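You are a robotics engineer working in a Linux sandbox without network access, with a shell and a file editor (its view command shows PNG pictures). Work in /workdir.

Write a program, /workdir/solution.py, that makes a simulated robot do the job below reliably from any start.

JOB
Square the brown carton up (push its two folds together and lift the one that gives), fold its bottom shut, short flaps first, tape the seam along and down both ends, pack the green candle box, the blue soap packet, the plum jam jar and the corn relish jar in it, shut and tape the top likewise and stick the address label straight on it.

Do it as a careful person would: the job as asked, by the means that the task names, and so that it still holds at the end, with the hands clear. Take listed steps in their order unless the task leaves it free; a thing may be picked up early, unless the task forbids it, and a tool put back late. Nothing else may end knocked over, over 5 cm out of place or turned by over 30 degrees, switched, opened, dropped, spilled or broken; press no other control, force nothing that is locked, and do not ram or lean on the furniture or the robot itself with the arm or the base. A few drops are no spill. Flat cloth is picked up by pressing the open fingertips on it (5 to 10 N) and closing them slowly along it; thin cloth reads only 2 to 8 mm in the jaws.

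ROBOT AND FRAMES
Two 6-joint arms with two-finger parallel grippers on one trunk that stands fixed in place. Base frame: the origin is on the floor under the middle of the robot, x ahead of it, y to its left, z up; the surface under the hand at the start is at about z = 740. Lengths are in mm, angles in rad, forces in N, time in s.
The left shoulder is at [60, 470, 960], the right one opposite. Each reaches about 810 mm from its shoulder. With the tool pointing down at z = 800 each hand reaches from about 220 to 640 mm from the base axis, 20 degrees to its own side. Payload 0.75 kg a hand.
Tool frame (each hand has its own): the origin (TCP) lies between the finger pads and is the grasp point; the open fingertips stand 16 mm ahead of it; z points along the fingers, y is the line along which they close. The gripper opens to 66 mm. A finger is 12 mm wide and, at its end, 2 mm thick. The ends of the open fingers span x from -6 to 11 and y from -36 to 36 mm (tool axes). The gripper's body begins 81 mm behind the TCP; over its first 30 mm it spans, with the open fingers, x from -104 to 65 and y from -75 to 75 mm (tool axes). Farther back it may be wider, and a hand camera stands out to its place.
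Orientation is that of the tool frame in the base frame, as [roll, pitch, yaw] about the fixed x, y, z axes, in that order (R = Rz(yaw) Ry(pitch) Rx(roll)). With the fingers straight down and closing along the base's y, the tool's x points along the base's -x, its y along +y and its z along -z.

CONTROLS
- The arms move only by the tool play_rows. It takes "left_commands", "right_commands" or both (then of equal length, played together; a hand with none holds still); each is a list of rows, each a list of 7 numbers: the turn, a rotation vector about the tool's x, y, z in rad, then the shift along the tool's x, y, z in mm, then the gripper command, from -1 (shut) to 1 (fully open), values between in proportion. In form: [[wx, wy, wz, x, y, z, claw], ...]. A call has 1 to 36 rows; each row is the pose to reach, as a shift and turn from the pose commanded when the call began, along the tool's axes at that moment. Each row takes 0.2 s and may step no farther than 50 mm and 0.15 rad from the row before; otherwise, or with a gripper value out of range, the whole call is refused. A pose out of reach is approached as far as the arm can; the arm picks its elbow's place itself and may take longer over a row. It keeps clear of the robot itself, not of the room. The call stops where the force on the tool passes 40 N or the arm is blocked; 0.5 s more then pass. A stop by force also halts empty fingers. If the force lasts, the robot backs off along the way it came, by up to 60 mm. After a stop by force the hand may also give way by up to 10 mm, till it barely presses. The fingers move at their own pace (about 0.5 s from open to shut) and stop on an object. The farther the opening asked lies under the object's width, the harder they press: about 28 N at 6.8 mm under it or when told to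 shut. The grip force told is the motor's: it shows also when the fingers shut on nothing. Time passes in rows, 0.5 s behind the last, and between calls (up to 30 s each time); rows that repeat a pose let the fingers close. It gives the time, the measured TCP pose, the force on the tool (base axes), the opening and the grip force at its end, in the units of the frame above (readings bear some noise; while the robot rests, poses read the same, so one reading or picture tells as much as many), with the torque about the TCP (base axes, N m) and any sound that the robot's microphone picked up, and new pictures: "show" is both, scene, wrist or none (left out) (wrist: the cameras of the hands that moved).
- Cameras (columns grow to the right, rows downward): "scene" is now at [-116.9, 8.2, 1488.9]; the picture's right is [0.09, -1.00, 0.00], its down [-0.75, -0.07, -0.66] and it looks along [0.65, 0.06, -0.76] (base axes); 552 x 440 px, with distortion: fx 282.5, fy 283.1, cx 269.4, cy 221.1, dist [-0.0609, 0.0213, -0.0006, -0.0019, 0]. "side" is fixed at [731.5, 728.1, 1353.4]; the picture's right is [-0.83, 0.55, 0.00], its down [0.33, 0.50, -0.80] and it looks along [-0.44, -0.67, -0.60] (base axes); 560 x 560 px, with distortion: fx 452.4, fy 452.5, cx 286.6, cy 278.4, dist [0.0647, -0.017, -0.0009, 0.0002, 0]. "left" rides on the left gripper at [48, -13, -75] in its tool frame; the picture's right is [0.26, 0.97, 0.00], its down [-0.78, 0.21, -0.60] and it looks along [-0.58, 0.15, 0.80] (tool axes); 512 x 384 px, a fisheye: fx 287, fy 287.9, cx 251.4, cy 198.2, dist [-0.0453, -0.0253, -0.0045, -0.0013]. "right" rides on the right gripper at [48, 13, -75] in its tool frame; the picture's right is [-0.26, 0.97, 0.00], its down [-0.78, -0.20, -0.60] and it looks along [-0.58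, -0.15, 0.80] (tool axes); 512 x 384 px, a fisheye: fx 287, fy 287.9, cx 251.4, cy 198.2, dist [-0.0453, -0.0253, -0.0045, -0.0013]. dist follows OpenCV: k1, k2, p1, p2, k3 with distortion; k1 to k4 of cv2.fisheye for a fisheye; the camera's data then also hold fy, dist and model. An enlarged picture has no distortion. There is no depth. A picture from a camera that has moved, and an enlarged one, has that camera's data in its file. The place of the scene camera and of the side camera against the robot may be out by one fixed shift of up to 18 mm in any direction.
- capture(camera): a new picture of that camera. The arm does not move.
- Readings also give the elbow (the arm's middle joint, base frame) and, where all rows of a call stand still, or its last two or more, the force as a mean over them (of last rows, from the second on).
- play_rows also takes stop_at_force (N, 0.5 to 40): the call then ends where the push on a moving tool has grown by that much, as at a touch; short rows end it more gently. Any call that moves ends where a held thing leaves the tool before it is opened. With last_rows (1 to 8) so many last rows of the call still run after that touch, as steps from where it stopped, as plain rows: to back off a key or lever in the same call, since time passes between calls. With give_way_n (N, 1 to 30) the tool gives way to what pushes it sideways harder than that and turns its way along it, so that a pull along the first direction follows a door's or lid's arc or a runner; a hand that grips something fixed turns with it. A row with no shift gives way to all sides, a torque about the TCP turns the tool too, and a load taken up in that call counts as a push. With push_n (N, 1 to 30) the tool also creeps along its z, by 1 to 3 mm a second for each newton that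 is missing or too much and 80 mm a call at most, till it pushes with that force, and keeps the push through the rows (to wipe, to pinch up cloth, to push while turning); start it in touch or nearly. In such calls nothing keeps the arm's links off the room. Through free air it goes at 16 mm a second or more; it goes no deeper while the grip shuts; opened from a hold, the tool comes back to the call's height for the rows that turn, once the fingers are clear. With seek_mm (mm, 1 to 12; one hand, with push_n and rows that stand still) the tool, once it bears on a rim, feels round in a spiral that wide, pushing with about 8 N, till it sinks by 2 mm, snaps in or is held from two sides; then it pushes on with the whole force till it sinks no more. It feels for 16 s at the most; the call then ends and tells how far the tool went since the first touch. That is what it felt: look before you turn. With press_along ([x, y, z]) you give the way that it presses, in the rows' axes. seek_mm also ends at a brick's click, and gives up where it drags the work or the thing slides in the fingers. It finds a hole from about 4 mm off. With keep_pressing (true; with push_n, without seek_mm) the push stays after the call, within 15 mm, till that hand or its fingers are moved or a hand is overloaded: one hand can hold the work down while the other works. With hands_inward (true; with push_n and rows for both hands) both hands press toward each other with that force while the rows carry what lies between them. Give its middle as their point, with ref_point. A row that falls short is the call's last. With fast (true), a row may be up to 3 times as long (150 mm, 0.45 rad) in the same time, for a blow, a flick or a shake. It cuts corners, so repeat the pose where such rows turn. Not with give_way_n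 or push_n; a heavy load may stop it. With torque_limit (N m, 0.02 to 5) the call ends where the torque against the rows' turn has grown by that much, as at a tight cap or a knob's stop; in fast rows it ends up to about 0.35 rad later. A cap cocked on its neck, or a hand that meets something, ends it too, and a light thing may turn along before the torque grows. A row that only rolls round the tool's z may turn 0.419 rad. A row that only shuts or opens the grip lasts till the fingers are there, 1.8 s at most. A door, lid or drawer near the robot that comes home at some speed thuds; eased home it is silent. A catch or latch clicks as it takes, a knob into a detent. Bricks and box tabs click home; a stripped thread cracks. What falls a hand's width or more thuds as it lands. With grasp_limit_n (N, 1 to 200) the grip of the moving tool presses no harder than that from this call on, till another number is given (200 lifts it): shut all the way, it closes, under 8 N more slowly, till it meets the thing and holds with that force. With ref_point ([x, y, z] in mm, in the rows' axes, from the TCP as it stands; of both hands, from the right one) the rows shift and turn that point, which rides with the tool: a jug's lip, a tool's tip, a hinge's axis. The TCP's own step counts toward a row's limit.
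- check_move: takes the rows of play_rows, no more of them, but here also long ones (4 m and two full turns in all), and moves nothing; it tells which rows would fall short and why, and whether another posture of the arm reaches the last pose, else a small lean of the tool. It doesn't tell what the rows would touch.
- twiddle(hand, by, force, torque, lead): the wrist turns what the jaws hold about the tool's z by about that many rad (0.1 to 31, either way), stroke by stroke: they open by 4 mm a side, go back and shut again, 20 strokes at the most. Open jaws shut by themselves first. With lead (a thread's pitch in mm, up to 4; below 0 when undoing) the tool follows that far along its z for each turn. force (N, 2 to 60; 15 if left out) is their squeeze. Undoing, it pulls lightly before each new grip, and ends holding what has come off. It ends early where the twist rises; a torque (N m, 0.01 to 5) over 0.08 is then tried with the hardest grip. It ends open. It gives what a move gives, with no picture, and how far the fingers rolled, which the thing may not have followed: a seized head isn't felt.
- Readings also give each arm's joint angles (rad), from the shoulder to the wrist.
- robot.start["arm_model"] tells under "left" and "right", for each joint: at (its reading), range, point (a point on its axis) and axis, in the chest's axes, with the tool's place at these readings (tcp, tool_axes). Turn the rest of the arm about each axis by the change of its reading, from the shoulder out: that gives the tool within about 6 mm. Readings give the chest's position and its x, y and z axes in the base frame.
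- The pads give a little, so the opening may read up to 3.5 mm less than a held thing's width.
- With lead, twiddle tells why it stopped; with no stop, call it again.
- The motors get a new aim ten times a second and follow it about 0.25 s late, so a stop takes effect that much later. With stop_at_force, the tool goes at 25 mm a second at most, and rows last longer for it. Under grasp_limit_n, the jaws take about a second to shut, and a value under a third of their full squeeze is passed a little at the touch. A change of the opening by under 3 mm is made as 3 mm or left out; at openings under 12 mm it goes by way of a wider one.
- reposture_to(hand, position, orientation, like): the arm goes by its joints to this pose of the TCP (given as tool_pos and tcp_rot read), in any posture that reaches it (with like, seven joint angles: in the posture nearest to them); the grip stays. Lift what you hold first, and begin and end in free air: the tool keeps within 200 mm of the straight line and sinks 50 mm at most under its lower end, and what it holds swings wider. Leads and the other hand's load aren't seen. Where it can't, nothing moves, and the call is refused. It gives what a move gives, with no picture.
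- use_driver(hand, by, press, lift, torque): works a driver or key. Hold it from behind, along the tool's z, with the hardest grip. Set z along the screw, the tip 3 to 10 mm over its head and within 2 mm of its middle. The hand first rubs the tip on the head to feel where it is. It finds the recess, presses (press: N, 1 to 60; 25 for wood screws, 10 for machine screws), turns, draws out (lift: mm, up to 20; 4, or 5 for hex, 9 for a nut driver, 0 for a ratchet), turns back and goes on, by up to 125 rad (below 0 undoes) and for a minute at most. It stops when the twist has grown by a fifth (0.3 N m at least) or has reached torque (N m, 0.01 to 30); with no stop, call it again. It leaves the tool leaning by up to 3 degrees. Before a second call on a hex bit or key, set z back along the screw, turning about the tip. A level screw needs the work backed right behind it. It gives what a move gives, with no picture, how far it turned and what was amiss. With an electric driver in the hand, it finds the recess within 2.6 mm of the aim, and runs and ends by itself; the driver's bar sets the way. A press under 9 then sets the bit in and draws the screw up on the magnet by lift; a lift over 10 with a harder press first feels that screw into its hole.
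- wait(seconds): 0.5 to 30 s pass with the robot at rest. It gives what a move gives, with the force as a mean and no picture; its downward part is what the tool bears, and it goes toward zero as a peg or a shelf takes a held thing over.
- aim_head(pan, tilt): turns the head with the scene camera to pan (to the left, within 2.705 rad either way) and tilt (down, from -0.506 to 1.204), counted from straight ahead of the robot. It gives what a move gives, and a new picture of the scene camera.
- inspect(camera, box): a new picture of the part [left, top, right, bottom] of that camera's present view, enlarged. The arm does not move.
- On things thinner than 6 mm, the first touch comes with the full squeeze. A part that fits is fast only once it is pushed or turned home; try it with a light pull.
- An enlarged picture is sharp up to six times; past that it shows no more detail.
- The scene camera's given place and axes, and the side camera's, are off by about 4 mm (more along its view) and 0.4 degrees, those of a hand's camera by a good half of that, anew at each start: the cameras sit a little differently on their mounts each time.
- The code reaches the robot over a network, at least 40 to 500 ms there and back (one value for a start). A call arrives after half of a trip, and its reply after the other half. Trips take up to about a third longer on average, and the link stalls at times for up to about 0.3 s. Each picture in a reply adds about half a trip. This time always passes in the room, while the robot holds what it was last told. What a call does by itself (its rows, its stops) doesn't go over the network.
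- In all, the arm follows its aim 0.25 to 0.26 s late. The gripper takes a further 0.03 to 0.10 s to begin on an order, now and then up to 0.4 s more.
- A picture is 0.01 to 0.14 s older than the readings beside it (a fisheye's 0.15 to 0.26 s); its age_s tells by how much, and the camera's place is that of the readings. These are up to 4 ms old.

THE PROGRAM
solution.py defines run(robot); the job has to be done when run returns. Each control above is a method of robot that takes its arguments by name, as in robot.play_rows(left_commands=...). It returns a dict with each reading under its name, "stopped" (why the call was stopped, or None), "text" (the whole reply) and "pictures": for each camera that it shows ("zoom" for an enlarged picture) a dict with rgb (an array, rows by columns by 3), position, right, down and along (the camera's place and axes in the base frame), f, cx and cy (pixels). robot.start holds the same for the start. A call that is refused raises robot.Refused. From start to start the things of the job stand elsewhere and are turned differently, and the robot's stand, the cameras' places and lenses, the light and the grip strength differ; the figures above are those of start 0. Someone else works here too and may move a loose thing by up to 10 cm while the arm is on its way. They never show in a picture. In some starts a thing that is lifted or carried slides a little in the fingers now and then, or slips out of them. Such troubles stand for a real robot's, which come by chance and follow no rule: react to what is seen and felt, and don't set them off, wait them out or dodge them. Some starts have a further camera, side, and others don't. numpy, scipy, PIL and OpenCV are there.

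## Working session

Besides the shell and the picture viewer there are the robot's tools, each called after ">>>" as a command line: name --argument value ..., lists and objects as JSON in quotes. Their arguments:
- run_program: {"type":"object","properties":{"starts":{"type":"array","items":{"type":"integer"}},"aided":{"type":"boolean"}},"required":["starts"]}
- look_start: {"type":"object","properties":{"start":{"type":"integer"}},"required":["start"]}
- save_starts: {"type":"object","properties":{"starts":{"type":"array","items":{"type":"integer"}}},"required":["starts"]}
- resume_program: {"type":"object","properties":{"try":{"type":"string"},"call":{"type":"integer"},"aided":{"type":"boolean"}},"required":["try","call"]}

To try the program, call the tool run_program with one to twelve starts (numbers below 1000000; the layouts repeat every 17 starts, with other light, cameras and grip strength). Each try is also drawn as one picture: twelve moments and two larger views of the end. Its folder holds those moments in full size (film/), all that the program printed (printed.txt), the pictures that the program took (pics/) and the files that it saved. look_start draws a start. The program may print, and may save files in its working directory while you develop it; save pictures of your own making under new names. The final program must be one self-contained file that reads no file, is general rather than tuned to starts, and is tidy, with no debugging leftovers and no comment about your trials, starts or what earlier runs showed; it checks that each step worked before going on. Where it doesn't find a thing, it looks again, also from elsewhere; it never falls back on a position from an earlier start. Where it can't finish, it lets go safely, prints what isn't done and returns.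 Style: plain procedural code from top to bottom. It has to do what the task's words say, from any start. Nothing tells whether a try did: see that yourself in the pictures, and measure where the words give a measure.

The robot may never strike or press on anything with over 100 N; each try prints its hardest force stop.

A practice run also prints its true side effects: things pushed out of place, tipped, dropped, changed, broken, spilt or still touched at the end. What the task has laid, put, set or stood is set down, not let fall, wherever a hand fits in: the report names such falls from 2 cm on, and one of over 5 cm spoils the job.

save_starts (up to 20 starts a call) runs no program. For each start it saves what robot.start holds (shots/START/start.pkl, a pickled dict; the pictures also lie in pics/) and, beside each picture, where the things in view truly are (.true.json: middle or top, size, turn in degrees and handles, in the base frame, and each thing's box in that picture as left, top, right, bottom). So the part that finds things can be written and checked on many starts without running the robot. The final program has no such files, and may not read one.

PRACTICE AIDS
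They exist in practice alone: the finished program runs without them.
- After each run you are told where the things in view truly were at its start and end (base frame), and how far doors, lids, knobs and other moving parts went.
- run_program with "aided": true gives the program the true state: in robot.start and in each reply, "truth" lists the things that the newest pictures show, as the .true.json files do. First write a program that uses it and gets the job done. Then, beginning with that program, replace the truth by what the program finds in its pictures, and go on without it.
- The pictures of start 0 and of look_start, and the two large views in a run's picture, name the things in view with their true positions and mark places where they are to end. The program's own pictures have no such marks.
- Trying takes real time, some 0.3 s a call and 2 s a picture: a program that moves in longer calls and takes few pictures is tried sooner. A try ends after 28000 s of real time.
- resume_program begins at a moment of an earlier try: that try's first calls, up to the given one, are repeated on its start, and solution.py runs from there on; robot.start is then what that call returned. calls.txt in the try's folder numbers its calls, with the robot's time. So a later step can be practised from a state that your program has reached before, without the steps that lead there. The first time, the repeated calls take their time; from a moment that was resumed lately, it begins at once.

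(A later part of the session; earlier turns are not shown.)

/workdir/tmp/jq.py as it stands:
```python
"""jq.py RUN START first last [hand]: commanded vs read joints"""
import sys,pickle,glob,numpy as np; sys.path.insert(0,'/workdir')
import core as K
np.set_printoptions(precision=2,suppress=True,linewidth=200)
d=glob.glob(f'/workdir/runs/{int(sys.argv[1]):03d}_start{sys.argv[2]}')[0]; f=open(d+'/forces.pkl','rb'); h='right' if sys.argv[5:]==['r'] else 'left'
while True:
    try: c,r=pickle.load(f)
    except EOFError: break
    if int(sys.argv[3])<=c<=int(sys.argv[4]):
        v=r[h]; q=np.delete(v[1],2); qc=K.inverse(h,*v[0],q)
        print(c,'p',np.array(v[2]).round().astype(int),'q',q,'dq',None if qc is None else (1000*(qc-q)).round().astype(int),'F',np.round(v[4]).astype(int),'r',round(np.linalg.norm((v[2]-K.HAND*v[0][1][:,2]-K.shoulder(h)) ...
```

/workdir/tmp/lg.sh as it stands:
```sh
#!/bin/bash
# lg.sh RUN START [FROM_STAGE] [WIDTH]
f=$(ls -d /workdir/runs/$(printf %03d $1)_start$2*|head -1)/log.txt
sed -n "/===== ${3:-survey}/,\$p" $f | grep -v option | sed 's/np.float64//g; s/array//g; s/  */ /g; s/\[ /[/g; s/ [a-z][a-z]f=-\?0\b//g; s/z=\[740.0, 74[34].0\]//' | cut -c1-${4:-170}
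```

```bash
cd /workdir && export OMP_NUM_THREADS=1 && python3 tmp/jq.py 93 44 538 561 | sed 's/  */ /g'; tmp/lg.sh 93 44 "tape_far_end() #" 150 | head -24; sed -n '/^def turn_for_taping/,/^def /p;/^def taping_yaw/,/^def /p' work1.py; sed -n '548,552p' runs/093_start44/calls.txt | cut -c1-300
```

```text
538 p [ 446 25 1056] q [ 0.8 0.36 1.9 -0.23 -0.84 0.36] dq [-6 25 -8 -4 -2 16] F [-5 2 6] r 393
539 p [ 484 51 1056] q [ 0.69 0.39 1.85 -0.38 -0.85 0.49] dq [ -3 24 -10 3 3 13] F [-5 2 5] r 403
540 p [ 523 78 1051] q [ 0.58 0.43 1.78 -0.52 -0.85 0.61] dq [ 2 16 -9 5 -2 18] F [-3 4 2] r 419
542 p [ 523 77 1051] q [ 0.58 0.43 1.78 -0.52 -0.85 0.61] dq [ 2 16 -9 9 -2 15] F [-4 4 3] r 419
544 p [ 523 77 1051] q [ 0.58 0.43 1.78 -0.52 -0.85 0.61] dq [ 2 16 -9 9 -2 15] F [-4 4 2] r 419
545 p [ 523 77 1051] q [ 0.58 0.43 1.78 -0.52 -0.85 0.61] dq [ 2 16 -9 9 -2 15] F [-3 2 3] r 419
546 p [ 523 78 1051] q [ 0.58 0.43 1.78 -0.52 -0.85 0.61] dq [ 3 16 -9 9 -2 15] F [-3 2 1] r 419
547 p [ 665 174 1020] q [ 0.29 0.69 1.4 -0.87 -0.81 1.67] dq [ 0 4 -15 15 -8 23] F [-7 1 -2] r 498
548 p [707 206 888] q [ 0.22 1.01 1.2 -0.87 -0.86 2.2 ] dq [ -1 4 -19 15 -9 26] F [-8 2 -1] r 526
549 p [707 202 882] q [ 0.23 1.03 1.2 -0.84 -0.86 2.2 ] dq [ 4 2 -16 15 -12 14] F [-8 1 -2] r 526
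551 p [699 201 863] q [ 0.23 1.03 1.22 -0.9 -0.84 2.27] dq [ 1 -80 -3 4 3 27] F [ 11 -3 -13] r 520
552 p [700 203 862] q [ 0.23 1.03 1.22 -0.92 -0.83 2.28] dq [ 0 -107 -19 18 -5 15] F [ 6 -1 -14] r 521
553 p [697 202 858] q [ 0.23 1.03 1.23 -0.92 -0.83 2.26] dq [ 1 -119 -14 32 -17 22] F [ 4 0 -5] r 519
554 p [697 202 859] q [ 0.23 1.03 1.23 -0.91 -0.84 2.25] dq [ 1 -120 -30 35 -14 36] F [-5 1 -3] r 519
556 p [675 211 807] q [ 0.24 1.06 1.35 -0.78 -0.86 2.14] dq [ 41 -200 -8 6 -20 31] F [ 23 3 -17] r 495
557 p [674 211 807] q [ 0.24 1.06 1.35 -0.78 -0.86 2.14] dq [ 41 -200 -8 6 -20 31] F [ 23 2 -15] r 495
558 p [678 204 832] q [ 0.25 1.03 1.35 -0.77 -0.87 2.12] dq [ 32 -151 -9 6 -20 48] F [15 3 -9] r 500
559 p [678 204 832] q [ 0.25 1.02 1.35 -0.77 -0.87 2.12] dq [ 32 -150 -8 6 -20 47] F [14 3 -9] r 500
560 p [677 205 810] q [ 0.25 1.09 1.32 -0.75 -0.9 2.09] dq [ 34 -71 -24 8 -11 34] F [-6 9 13] r 498
561 p [689 196 810] q [ 0.24 1.14 1.19 -0.87 -0.88 2.23] dq [ -7 -71 -27 22 5 8] F [-16 4 16] r 512
[540 1071.2] ===== tape_far_end() #
[541 1071.2] look [399. 0.] yaw 32 wall 92 m 0.93 err [-5. -3. -1. 1.] btf=90 ftf=90 ltf=90 rtf=90
[543 1078.5] look [399. 0.] yaw 33 wall 92 m 0.89 err [-5. -3. 0. 1.] btf=90 ftf=90 ltf=90 rtf=90
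[547 1088.0] roller [158. 4. 29.] lag [-1, -2, -6] F [5, -5, 2] 21.6 
[550 1091.9] held [2. -2. 3. 1. -8. 0.] m 0.63 roller [158. -8. -2.] err c [-8. -3. -1.] h [-8. -2. 0.]
[555 1097.0] held [1. -1. 3. 1. -8. 1.] m 0.66 roller [149. 4. -19.] err c [-7. -3. -1.] h [-7. -2. -1.]
[556 1100.3] roller [134. 14. -59.] lag [-17, -23, 70] F [-21, 10, 17] 21.6 
[557 1101.5] roller [134. 14. -59.] lag [-17, -23, 70] F [-20, 10, 15] 21.6 
[558 1101.5] !! ['heard: rip']
[558 1105.4] roller [134. 7. -43.] lag [-16, -15, 38] F [-14, 6, 9] 21.6 heard: rip
[559 1106.5] roller [134. 7. -42.] lag [-16, -15, 38] F [-13, 5, 9] 21.6 
[560 1109.0] roller [133. 9. -63.] lag [-16, -16, 27] F [0, -11, -13] 21.6 
[561 1110.8] roller [138. 6. -60.] lag [11, -2, 30] F [12, -12, -16] 21.6 
[566 1115.7] held [-0. -1. 3. 2. -8. 1.] m 0.57 roller [144. 11. -56.] err c [-6. -3. -2.] h [-7. -2. -1.]
[567 1119.4] roller [135. 12. -59.] lag [-18, -22, 70] F [-21, 12, 16] 21.6 
[568 1120.5] roller [135. 12. -59.] lag [-18, -22, 70] F [-21, 11, 16] 21.6 
[569 1120.5] !! ['heard: rip']
[569 1124.3] roller [135. 6. -38.] lag [-18, -14, 34] F [-14, 6, 10] 21.6 heard: rip
[570 1125.4] roller [135. 6. -38.] lag [-18, -14, 34] F [-13, 6, 10] 21.6 
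[571 1125.4] !! ['heard: rip, snap, rip']
[571 1127.8] roller [135. 6. -60.] lag [-18, -15, 27] F [0, -10, -10] 21.6 heard: rip, snap, rip
[572 1127.8] !! ['heard: rip']
[573 1133.1] !! ['heard: rip, snap']
[573 1138.1] roller [125. 2. -48.] lag [-21, -3, 26] F [-9, 4, 6] 23.1 heard: ripheard: rip, snap
def turn_for_taping():
    """Turn the carton so far that the gun's handle will pass beside the leaflet."""
    for yaw in range(32, 51, 2):
        handle = WORLD['station'] + np.outer([330, 380, 435], heading(yaw)) + (at(0, 0, -10)[2] - TABLE) * Z
        if distance_to_block(handle, WORLD['blocks']['leaflet']).min() > 42:
            break
    log('   option: yaw', yaw)
    if not -1.5 < yaw_of(WORLD['box']['u']) - yaw < 5 or np.linalg.norm(WORLD['box']['middle'] - WORLD['station']) > 12:
        draw_into_place(yaw + 2)
        release_flap()
        look_at_carton()


def squaring_keys(lean):
548 1090.9 s play_rows
549 1091.9 s play_rows
550 1092.2 s inspect
551 1093.4 s play_rows
552 1094.5 s play_rows
```

```bash
cd /workdir && ls && wc -l *.py
```

```text
core.py
dev.py
dry.py
dry_more.py
final.py
final_solution.py
lib2.py
look1.py
mk.py
model.py
old
pics
runs
shots
sight.py
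solution.py
stages.txt
start0
tmp
vis.py
work1.py
work2.py
work3.py
work4.py
work5.py
   543 core.py
   120 dev.py
    67 dry.py
     0 dry_more.py
    23 final.py
  2170 final_solution.py
   324 lib2.py
   242 look1.py
    17 mk.py
    58 model.py
   253 sight.py
  2350 solution.py
    26 vis.py
   432 work1.py
   273 work2.py
   198 work3.py
   118 work4.py
   111 work5.py
  7325 total
```

```bash
cd /workdir && cat core.py
```

```text
"""Make up a carton, pack it, tape it shut and label it.

Lengths are in mm and angles in degrees; only joint angles are in rad.
A key is what a hand is to reach: (position, axes, opening of the jaws).
"""
import cv2
import numpy as np
from scipy.spatial.transform import Rotation

HANDS = ('left', 'right')
SIDE = {'left': 1.0, 'right': -1.0}
X, Y, Z = np.eye(3)
TABLE = 740.0
OPEN = 66.0
LIMITS = np.array([[-3.0, 3.0], [-1.78, 1.19], [0.07, 3.07],
                   [-3.0, 3.0], [-1.80, 2.16], [-3.0, 3.0]])
ELBOW = np.array([59.55, 0.0, 300.0])
UPPER_ARM, FOREARM, HAND = np.linalg.norm(ELBOW), 300.0, 199.7
CRANK = np.arctan2(ELBOW[0], ELBOW[2])
STIFFNESS = np.array([150, 265, 265, 60, 90, 22])  # N m per rad

LINK = {}   # the robot and its last reply
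ARM = {}    # for each hand: its aim, its command and what it carries
WORLD = {}  # what has been seen


class Trouble(Exception):
    """A step did not work."""


# ---------------------------------------------------------------- geometry

def sind(a):
    return np.sin(np.radians(a))


def cosd(a):
    return np.cos(np.radians(a))


def unit(v):
    return np.asarray(v, float) / np.linalg.norm(v)


def turn(axis, degrees):
    return Rotation.from_rotvec(unit(axis) * np.radians(degrees)).as_matrix()


def about_z(rad):
    c, s = np.cos(rad), np.sin(rad)
    return np.array([[c, -s, 0], [s, c, 0], [0, 0, 1.0]])


def about_y(rad):
    c, s = np.cos(rad), np.sin(rad)
    return np.array([[c, 0, s], [0, 1.0, 0], [-s, 0, c]])


def rotvec(R):
    return Rotation.from_matrix(R).as_rotvec()


def angle_between(A, B):
    return np.degrees(np.arccos(np.clip((np.trace(A.T @ B) - 1) / 2, -1, 1)))


def heading(yaw):
    return np.array([cosd(yaw), sind(yaw), 0.0])


def yaw_of(v):
    return np.degrees(np.arctan2(v[1], v[0]))


def axes(z, y):
    """Tool axes with the fingers along z, closing as nearly as can be along y."""
    z = unit(z)
    y = unit(y - z * (y @ z))
    return np.column_stack([np.cross(y, z), y, z])


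def leaning(toward, lean, flip=1):
    """Fingers down, tips leaning one way and side by side; flip=1 turns the camera that way."""
    return axes(toward * sind(lean) - Z * cosd(lean), flip * np.cross(toward, Z))


def tips_at(point, R, opening, finger=0):
    """The key that puts one fingertip (finger=1 or -1, along y) or their middle at a point."""
    return point - R @ [2, finger * (opening / 2 + 1), 16], R, opening


def shifted(key, shift, opening=None):
    return key[0] + shift, key[1], key[2] if opening is None else opening


def blend(a, b, t):
    R = a[1] @ Rotation.from_rotvec(rotvec(a[1].T @ b[1]) * t).as_matrix()
    return a[0] + (b[0] - a[0]) * t, R, b[2]


def divide(paths, step, bend):
    """Cut paths that are played together into steps of at most that length and angle."""
    out = {h: [] for h in paths}
    for i in range(1, len(next(iter(paths.values())))):
        size = max(max(np.linalg.norm(p[i][0] - p[i - 1][0]) / step,
                       angle_between(p[i][1], p[i - 1][1]) / bend) for p in paths.values())
        n = max(1, int(np.ceil(size - 1e-6)))
        for h, p in paths.items():
            out[h] += [blend(p[i - 1], p[i], (j + 1) / n) for j in range(n)]
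    return out


# -------------------------------------------------------------- kinematics

def shoulder(hand):
    return np.array([60.0, 470.0 * SIDE[hand], 960.0])


def forward(hand, q):
    s = -SIDE[hand]
    waist = about_z(s * q[0])
    fore = waist @ about_y(q[1] + q[2])
    R = fore @ about_z(s * q[3]) @ about_y(q[4]) @ about_z(s * q[5])
    return shoulder(hand) + waist @ about_y(q[1]) @ ELBOW + FOREARM * fore[:, 2] + HAND * R[:, 2], R


def joint_margin(q):
    return min((q - LIMITS[:, 0]).min(), (LIMITS[:, 1] - q).min())


def postures(hand, position, R):
    """The joint angles, within their ranges, that give this pose."""
    s = -SIDE[hand]
    w = position - HAND * R[:, 2] - shoulder(hand)
    d = np.linalg.norm(w)
    if not 60 < d < UPPER_ARM + FOREARM - 1:
        return []
    waist = np.arctan2(w[1], w[0])
    pitch = np.arctan2(np.hypot(w[0], w[1]), w[2])
    upper = pitch - CRANK - np.arccos((UPPER_ARM**2 + d * d - FOREARM**2) / (2 * UPPER_ARM * d))
    fore = pitch + np.arccos((FOREARM**2 + d * d - UPPER_ARM**2) / (2 * FOREARM * d))
    M = (about_z(waist) @ about_y(fore)).T @ R
    found = [np.array([s * waist, upper, fore - upper, s * np.arctan2(k * M[1, 2], k * M[0, 2]),
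                       k * np.arccos(np.clip(M[2, 2], -1, 1)),
                       s * np.arctan2(k * M[2, 1], -k * M[2, 0])]) for k in (1, -1)]
    return [q for q in found if joint_margin(q) > 0]


def inverse(hand, position, R, near):
    return min(postures(hand, position, R), key=lambda q: np.abs(q - near).sum(), default=None)


def levers(hand, q):
    """How many metres the TCP moves for a radian of each joint."""
    return np.array([forward(hand, q + d)[0] for d in np.eye(6) / 1000]) - forward(hand, q)[0]


def softness(q):
    """How far each joint trails its command through friction, and how far it sags."""
    reach = UPPER_ARM * np.sin(q[1] + CRANK) + FOREARM * np.sin(q[1] + q[2])
    return (np.array([4, 11 + 0.021 * reach, 9.5, 4, 6, 4]) / 1000,
            np.array([0, 0.07 * (reach - 235), 0, 0, 3, 0]) / 1000)


# ---------------------------------------------------------------- readings

def joints(hand):
    return np.delete(np.array(LINK['reply'][hand + '_joint angles'], float), 2) + ARM[hand]['offset']


def reading(hand):
    reply = LINK['reply']
    return (np.array(reply[hand + '_tool_pos'], float),
            Rotation.from_euler('xyz', reply[hand + '_tcp_rot']).as_matrix())


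def pose(hand):
    """Where the hand truly is: its reading, put right for the joints' offsets."""
    (position, R), true = reading(hand), forward(hand, joints(hand))
    read = forward(hand, joints(hand) - ARM[hand]['offset'])
    return position + true[0] - read[0], true[1] @ read[1].T @ R


def gap(hand):
    return LINK['reply'][hand + '_finger_gap']


def aim(hand):
    return ARM[hand]['aim']


def lag(hand, direction):
    """How far the hand stays behind its aim: a measure of how hard it presses."""
    return (aim(hand)[0] - pose(hand)[0]) @ direction


def push(hand, direction):
    return -np.array(LINK['reply'][hand + '_contact_force']) @ direction


def give(hand, direction):
    """How many mm the hand gives way to a newton."""
    return 1000 * np.sum((levers(hand, ARM[hand]['q']) @ direction)**2 / STIFFNESS)


def read_posture(hand):
    q = inverse(hand, *pose(hand), joints(hand))
    return joints(hand) if q is None else q


# ------------------------------------------------------------------ motion

def adopt(hand):
    """Take the measured pose for the commanded one, as the robot does after a stop."""
    arm, q = ARM[hand], read_posture(hand)
    friction, sag = softness(q)
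    arm.update(command=reading(hand), aim=(*pose(hand), arm['aim'][2]), q=q, target=q + arm['bias'],
               slack=np.clip((sag - arm['bias']) / friction, -1, 1))


def connect(robot):
    LINK.update(robot=robot, reply=robot.start)
    for hand in HANDS:
        ARM[hand] = {'aim': (None, None, OPEN), 'bias': np.zeros(6), 'offset': np.zeros(6),
                     'friction': np.array([1, 1, 0.8, 1, 0.9, 1]), 'load': None, 'force': np.zeros(3)}
        adopt(hand)


def commands_for(hand, keys):
    """Commands that lead the soft joints through the keys, and the arm's state after them."""
    arm = dict(ARM[hand])
    out = [(*arm['command'], arm['aim'][2])]
    for position, R, opening in keys:
        q = inverse(hand, position, R, arm['q'])
        if q is None or np.abs(q - arm['q']).max() > 0.7:
            raise Trouble(f'the {hand} hand cannot reach {position.round()}')
        target = q + arm['bias']
        slack = np.clip(arm['slack'] + (target - arm['target']) / 0.001, -1, 1)
        arm.update(q=q, target=target, slack=slack, aim=(position, R, opening))
        friction, sag = softness(q)
        strain = levers(hand, q) @ arm['force'] / STIFFNESS if arm['force'].any() else 0
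        lead = arm['friction'] * friction * slack - sag + strain
        out.append((*forward(hand, target - arm['offset'] + lead), opening))
    return out, arm


def play(keys, step=25.0, bend=6.0, **options):
    """Move through {hand: [key, ...]}, by at most step mm and bend degrees a row."""
    count = max(len(k) for k in keys.values())
    wanted = divide({h: [aim(h), *k, *[k[-1]] * (count - len(k))] for h, k in keys.items()},
                    step, bend)
    planned = {h: commands_for(h, k) for h, k in wanted.items()}
    path = divide({h: p[0] for h, p in planned.items()}, 49.0, 8.45)
    total = len(next(iter(path.values())))
    size = int(np.ceil(total / np.ceil(total / 36)))
    ARM.update({h: p[1] for h, p in planned.items()})
    for first in range(0, total, size):
        rows = {}
        for h in path:
            p0, R0 = ARM[h]['command']
            part = path[h][first:first + size]
            rows[h + '_commands'] = [[*map(float, (*rotvec(R0.T @ R), *R0.T @ (p - p0))),
                                      float(np.clip(w / 33 - 1, -1, 1))] for p, R, w in part]
            ARM[h]['command'] = part[-1][:2]
        reply = LINK['reply'] = LINK['robot'].play_rows(**rows, **options)
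        LINK['heard'] = LINK.get('heard', '') + ''.join(
            line for line in reply['text'].split('\n') if 'heard' in line)
        short = [h for h in path if h + ' hand out of reach' in reply['text']]
        for h in path if reply['stopped'] else short:
            adopt(h)
        if short:
            raise Trouble(f'the {short[0]} hand fell short')
        if reply['stopped']:
            if 'held thing' not in reply['stopped'] or any(ARM[h]['load'] is not None for h in path):
                raise Trouble(reply['stopped'])
            row = first + int(reply['stopped'].split('row ')[1].split()[0].strip(':')) - 1
            return play({h: k[row * len(k) // total:] for h, k in wanted.items()},
                        step, bend, **options)


def move(hand, *keys, **options):
    play({hand: keys}, **options)


def nudge(hand, shift, opening=None, **options):
    move(hand, shifted(aim(hand), shift, opening), **options)


def withdraw(hand, distance, **options):
    nudge(hand, -distance * aim(hand)[1][:, 2], **options)


def jaws(hand, opening, **options):
    move(hand, *[shifted(aim(hand), 0, opening)] * 3, **options)


def settle(*hands):
    """Correct the joints until the hands stand where they are aimed.

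    What a joint is off after it has turned back is half put down to its friction.
    """
    before = {h: ARM[h]['slack'] for h in hands}
    for _ in range(3):
        off = [h for h in hands if np.linalg.norm(pose(h)[0] - aim(h)[0]) > 1.6
               or angle_between(pose(h)[1], aim(h)[1]) > 1.2]
        if not off:
            return
        for hand in off:
            arm, error = ARM[hand], ARM[hand]['q'] - read_posture(hand)
            error[np.abs(error) < 0.0015] = 0
            share, before[hand] = np.where(arm['slack'] * before[hand] < 0, 0.5, 0.05), arm['slack']
            bias = np.clip(arm['bias'] + (1 - share) * error, -0.04, 0.04)
            arm.update(friction=np.clip(arm['friction'] + share * error * arm['slack'] / softness(arm['q'])[0], 0.4, 1.5),
                       bias=bias, target=arm['q'] + bias, slack=np.where(error, np.sign(error), arm['slack']))
        play({h: [aim(h)] for h in off})


def rest(hand):
    """Aim at where the hand is, so that the joints' friction holds it there."""
    command = ARM[hand]['command']
    adopt(hand)
    ARM[hand].update(command=command, slack=np.zeros(6))
    move(hand, aim(hand))


def feel(directions, reach, step=3.0):
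    """Step along {hand: direction} until each hand meets something; say whether they did."""
    def effort(hand):
        return np.array([lag(hand, directions[hand]) / 3.5, push(hand, directions[hand]) / 7])

    least = {h: effort(h) for h in directions}
    for _ in range(int(reach / step)):
        play({h: [shifted(aim(h), step * directions[h])] for h in least})
        least = {h: np.minimum(e, effort(h)) for h, e in least.items()}
        for hand in [h for h, e in least.items() if (effort(h) - e).sum() > 1.5]:
            del least[hand]
            rest(hand)
        if not least:
            break
    return not least


def bear(hand, force, direction=-Z):
    """Press with that many newtons, also through the moves that follow, until ease is called."""
    for _ in range(6):
        lack = force - push(hand, direction)
        if abs(lack) < 2.5:
            return
        ARM[hand]['force'] = np.clip(ARM[hand]['force'] @ direction + 0.8 * lack, -20, force + 12) * direction
        move(hand, aim(hand))


def ease(*hands):
    for hand in hands:
        ARM[hand]['force'] = np.zeros(3)


# ---------------------------------------------------------------- planning

def block(centre, size, R=np.eye(3)):
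    return np.asarray(centre, float), np.asarray(size, float) / 2, R


def distance_to_block(points, thing):
    centre, half, R = thing
    d = np.abs((points - centre) @ R) - half
    return np.linalg.norm(np.maximum(d, 0), axis=-1) + np.minimum(d.max(-1), 0)


ROOM = {'table': block([500, 0, TABLE - 100], [2000, 3000, 200]),
        'stand': block([-5, 0, 790], [400, 1400, 116])}


def hand_balls(opening):
    """Balls (x, y, z, radius) that stand for the hand, in tool axes."""
    finger = ((-3, 2, 13, 3), (8, 2, 13, 3), (-5, 4, 0, 6), (9, 4, 0, 6), (-10, 7, -20, 8),
              (11, 7, -20, 8), (-17, 13, -42, 10), (13, 13, -42, 10), (0, 12, -62, 16))
    balls = [(x, s * (opening / 2 + y), z, r) for s in (1, -1) for x, y, z, r in finger]
    balls += [(x, s * y, -87, 14) for s in (1, -1) for x in (-10, 10) for y in (12, 37, 62)]
    balls += [(49, 0, -75, 16), (-45, 0, -110, 15), (-76, 0, -103, 25), (-100, 0, -103, 25),
              (0, 0, -122, 33), (0, 0, -160, 33), (0, 0, -200, 33)]
    return np.array(balls, float)


def arm_balls(hand, Q, opening):
    """Centres and radii of the balls that stand for the arm and its load in the postures Q."""
    Q, s = np.atleast_2d(Q), -SIDE[hand]
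    upper = Rotation.from_euler('ZY', np.c_[s * Q[:, 0], Q[:, 1]])
    fore = Rotation.from_euler('ZY', np.c_[s * Q[:, 0], Q[:, 1] + Q[:, 2]])
    R = (fore * Rotation.from_euler('ZYZ', np.c_[s * Q[:, 3], Q[:, 4], s * Q[:, 5]])).as_matrix()
    elbow = (shoulder(hand) + upper.apply(ELBOW))[:, None]
    wrist = elbow + fore.apply(FOREARM * Z)[:, None]
    balls = hand_balls(opening)
    if ARM[hand]['load'] is not None:
        balls = np.vstack([balls, ARM[hand]['load']])
    t = np.arange(1, 7)[None, :, None] / 6
    centres = [wrist + np.einsum('nij,mj->nmi', R, balls[:, :3] + HAND * Z),
               wrist + (elbow - wrist) * t, elbow + (shoulder(hand) - elbow) * t[:, :3]]
    return np.concatenate(centres, 1), np.r_[balls[:, 3], 40, 40, 28, 28, 30, 40, 35, 35, 35]


def clearances(hand, Q, opening, skip=()):
    """For each thing, how far the arm keeps from it in each of the postures Q."""
    centres, radii = arm_balls(hand, Q, opening)
    out = {}
    for name, thing in {**ROOM, **WORLD['blocks']}.items():
        if name not in skip:
            out[name] = (distance_to_block(centres, thing) - radii).min(1)
    if 'arm' not in skip:
        other = HANDS[hand == 'left']
        theirs, their_radii = arm_balls(other, ARM[other]['q'], aim(other)[2])
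        d = np.linalg.norm(centres[:, :, None] - theirs, axis=3) - radii[:, None] - their_radii
        out['arm'] = d.min((1, 2)) - 10
    return out


def clearance(hand, Q, opening, skip=()):
    return np.min(list(clearances(hand, Q, opening, skip).values()), 0)


def trace(hand, keys, q):
    """The postures along the keys from q on, or None where the arm cannot follow."""
    out = [q]
    for position, R, _ in divide({hand: keys}, 30, 7)[hand]:
        q = inverse(hand, position, R, out[-1])
        if q is None or np.abs(q - out[-1]).max() > 0.6:
            return None
        out.append(q)
    return np.array(out)


def rate(hand, options, skip=('carton', 'arm'), held=False):
    """Of some lists of keys, the one with most to spare: its marks, number and first posture.

    With held, the arm has to begin in the kind of posture that it has now.
    """
    found = [(-1000, None, None)]
    for i, keys in enumerate(options):
        for q in postures(hand, *keys[0][:2]):
            change = np.abs(q - ARM[hand]['q'])
            Q = None if held and change[3:].max() > 1.5 else trace(hand, keys, q)
            if Q is None:
                continue
            room = clearances(hand, Q, max(k[2] for k in keys), skip)
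            room['table'] = 2.5 * room['table'] + 15
            room = np.min(list(room.values()))
            spare = min(0.2, *map(joint_margin, Q))
            bent = min(0.35, np.abs(Q[:, 4]).min(), 1.5 * (Q[:, 2].min() - CRANK))
            found.append((50 * spare + 30 * bent + min(room, 15) - 0.25 * change.sum() - 0.1 * i, i, q))
    return max(found, key=lambda f: f[0])


def choose(hand, options, skip=('carton', 'arm'), held=False):
    _, number, q = rate(hand, options, skip, held)
    if q is None:
        raise Trouble(f'the {hand} hand cannot reach {options[0][0][0].round()}')
    return number, q


def room_along(hand, keys, thing):
    """How far the arm keeps from a thing along the keys."""
    Q = trace(hand, keys, choose(hand, [keys])[1])
    return clearances(hand, Q, max(k[2] for k in keys))[thing].min()


def joint_line(a, b):
    """Postures from a to b; while the wrist is nearly straight, it is the only joint to move."""
    nodes = [a, b]
    if a[4] * b[4] < 0 or abs(a[4]) < 0.1:
        q = a if abs(a[4]) < 0.25 else a + (b - a) * a[4] / (a[4] - b[4])
        nodes[1:1] = [np.r_[q[:4], np.clip(end[4], -0.25, 0.25), q[5]] for end in (a, b)]
    line = np.vstack([np.linspace(p, q, int(np.abs(q - p).max() / 0.07) + 2)[1:] for p, q in zip(nodes, nodes[1:])])
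    return line[np.abs(line[:, 4]) > 0.001]


def free_way(hand, goal, opening):
    """Postures that lead round the things to the goal posture."""
    start, rng, best = ARM[hand]['q'], np.random.default_rng(0), None
    room_start, room_goal = clearance(hand, [start, goal], opening) - 2
    for i in range(500):
        spread = min(0.5, 0.1 + i / 300) * np.array([0.7, 0.6, 0.7, 1, 1, 1])
        vias = [np.clip(start + (goal - start) * t + rng.normal([0, -0.15, 0, 0, 0, 0], spread),
                        LIMITS[:, 0] + 0.1, LIMITS[:, 1] - 0.1)
                for t in ([], [0.5], [0.1, 0.9])[min(i, 1 + i % 2)]]
        nodes = [start, *vias, goal]
        path = np.vstack([joint_line(a, b) for a, b in zip(nodes, nodes[1:])])
        need = np.minimum(25, np.minimum(room_start + 60 * np.abs(path - start).max(1),
                                         room_goal + 60 * np.abs(path - goal).max(1)))
        lack = max(0, (need - clearance(hand, path, opening)).max())
        twist = np.abs(np.diff(path[:, 3]))[np.abs(path[1:, 4]) < 0.2].sum()
        cost = len(path) + 20 * lack + 8 * twist
        if best is None or cost < best[0]:
            best = cost, lack, path
        if best[1] == 0 and (i == 0 or i > 40):
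            break
    if best[1] > 15:
        raise Trouble(f'no free way for the {hand} hand')
    return best[2]


def travel(hand, goal, opening, step=48):
    """Go round the things to the goal posture."""
    ARM[hand]['bias'] = np.zeros(6)
    for _ in range(5):
        path = free_way(hand, goal, max(opening, aim(hand)[2]))
        try:
            move(hand, *[(*forward(hand, q), opening) for q in path], step=step, bend=8)
        except Trouble as trouble:
            if 'fell short' not in str(trouble):
                raise
        if np.abs(joints(hand) - goal).max() < 0.3:
            return
        ARM[hand]['q'] = read_posture(hand)
    raise Trouble(f'the {hand} arm does not take the posture')


def approach(options, look, skip=('carton', 'arm')):
    """Bring each hand to the start of its best list of keys, look again, and return the lists.

    options gives each hand a function that makes the lists from what was last seen.
    """
    for _ in range(4):
        picked = {}
        for hand, make in options.items():
            lists = make()
            picked[hand], q = choose(hand, lists, skip)
            travel(hand, q, lists[picked[hand]][0][2])
        look()
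        keys = {hand: make()[picked[hand]] for hand, make in options.items()}
        if all(np.linalg.norm(k[0][0] - aim(h)[0]) < 18 for h, k in keys.items()):
            play({h: k[:1] for h, k in keys.items()})
            settle(*keys)
            return keys
    raise Trouble('the work does not stay put')


def park(*hands):
    """Stand clear of the work and of the head camera's view."""
    for hand in hands:
        out = heading(15 * SIDE[hand])
        position = shoulder(hand) + 260 * out + 130 * Z
        q = max(postures(hand, position, leaning(out, 0, -1)), key=joint_margin)
        travel(hand, q, aim(hand)[2])
```

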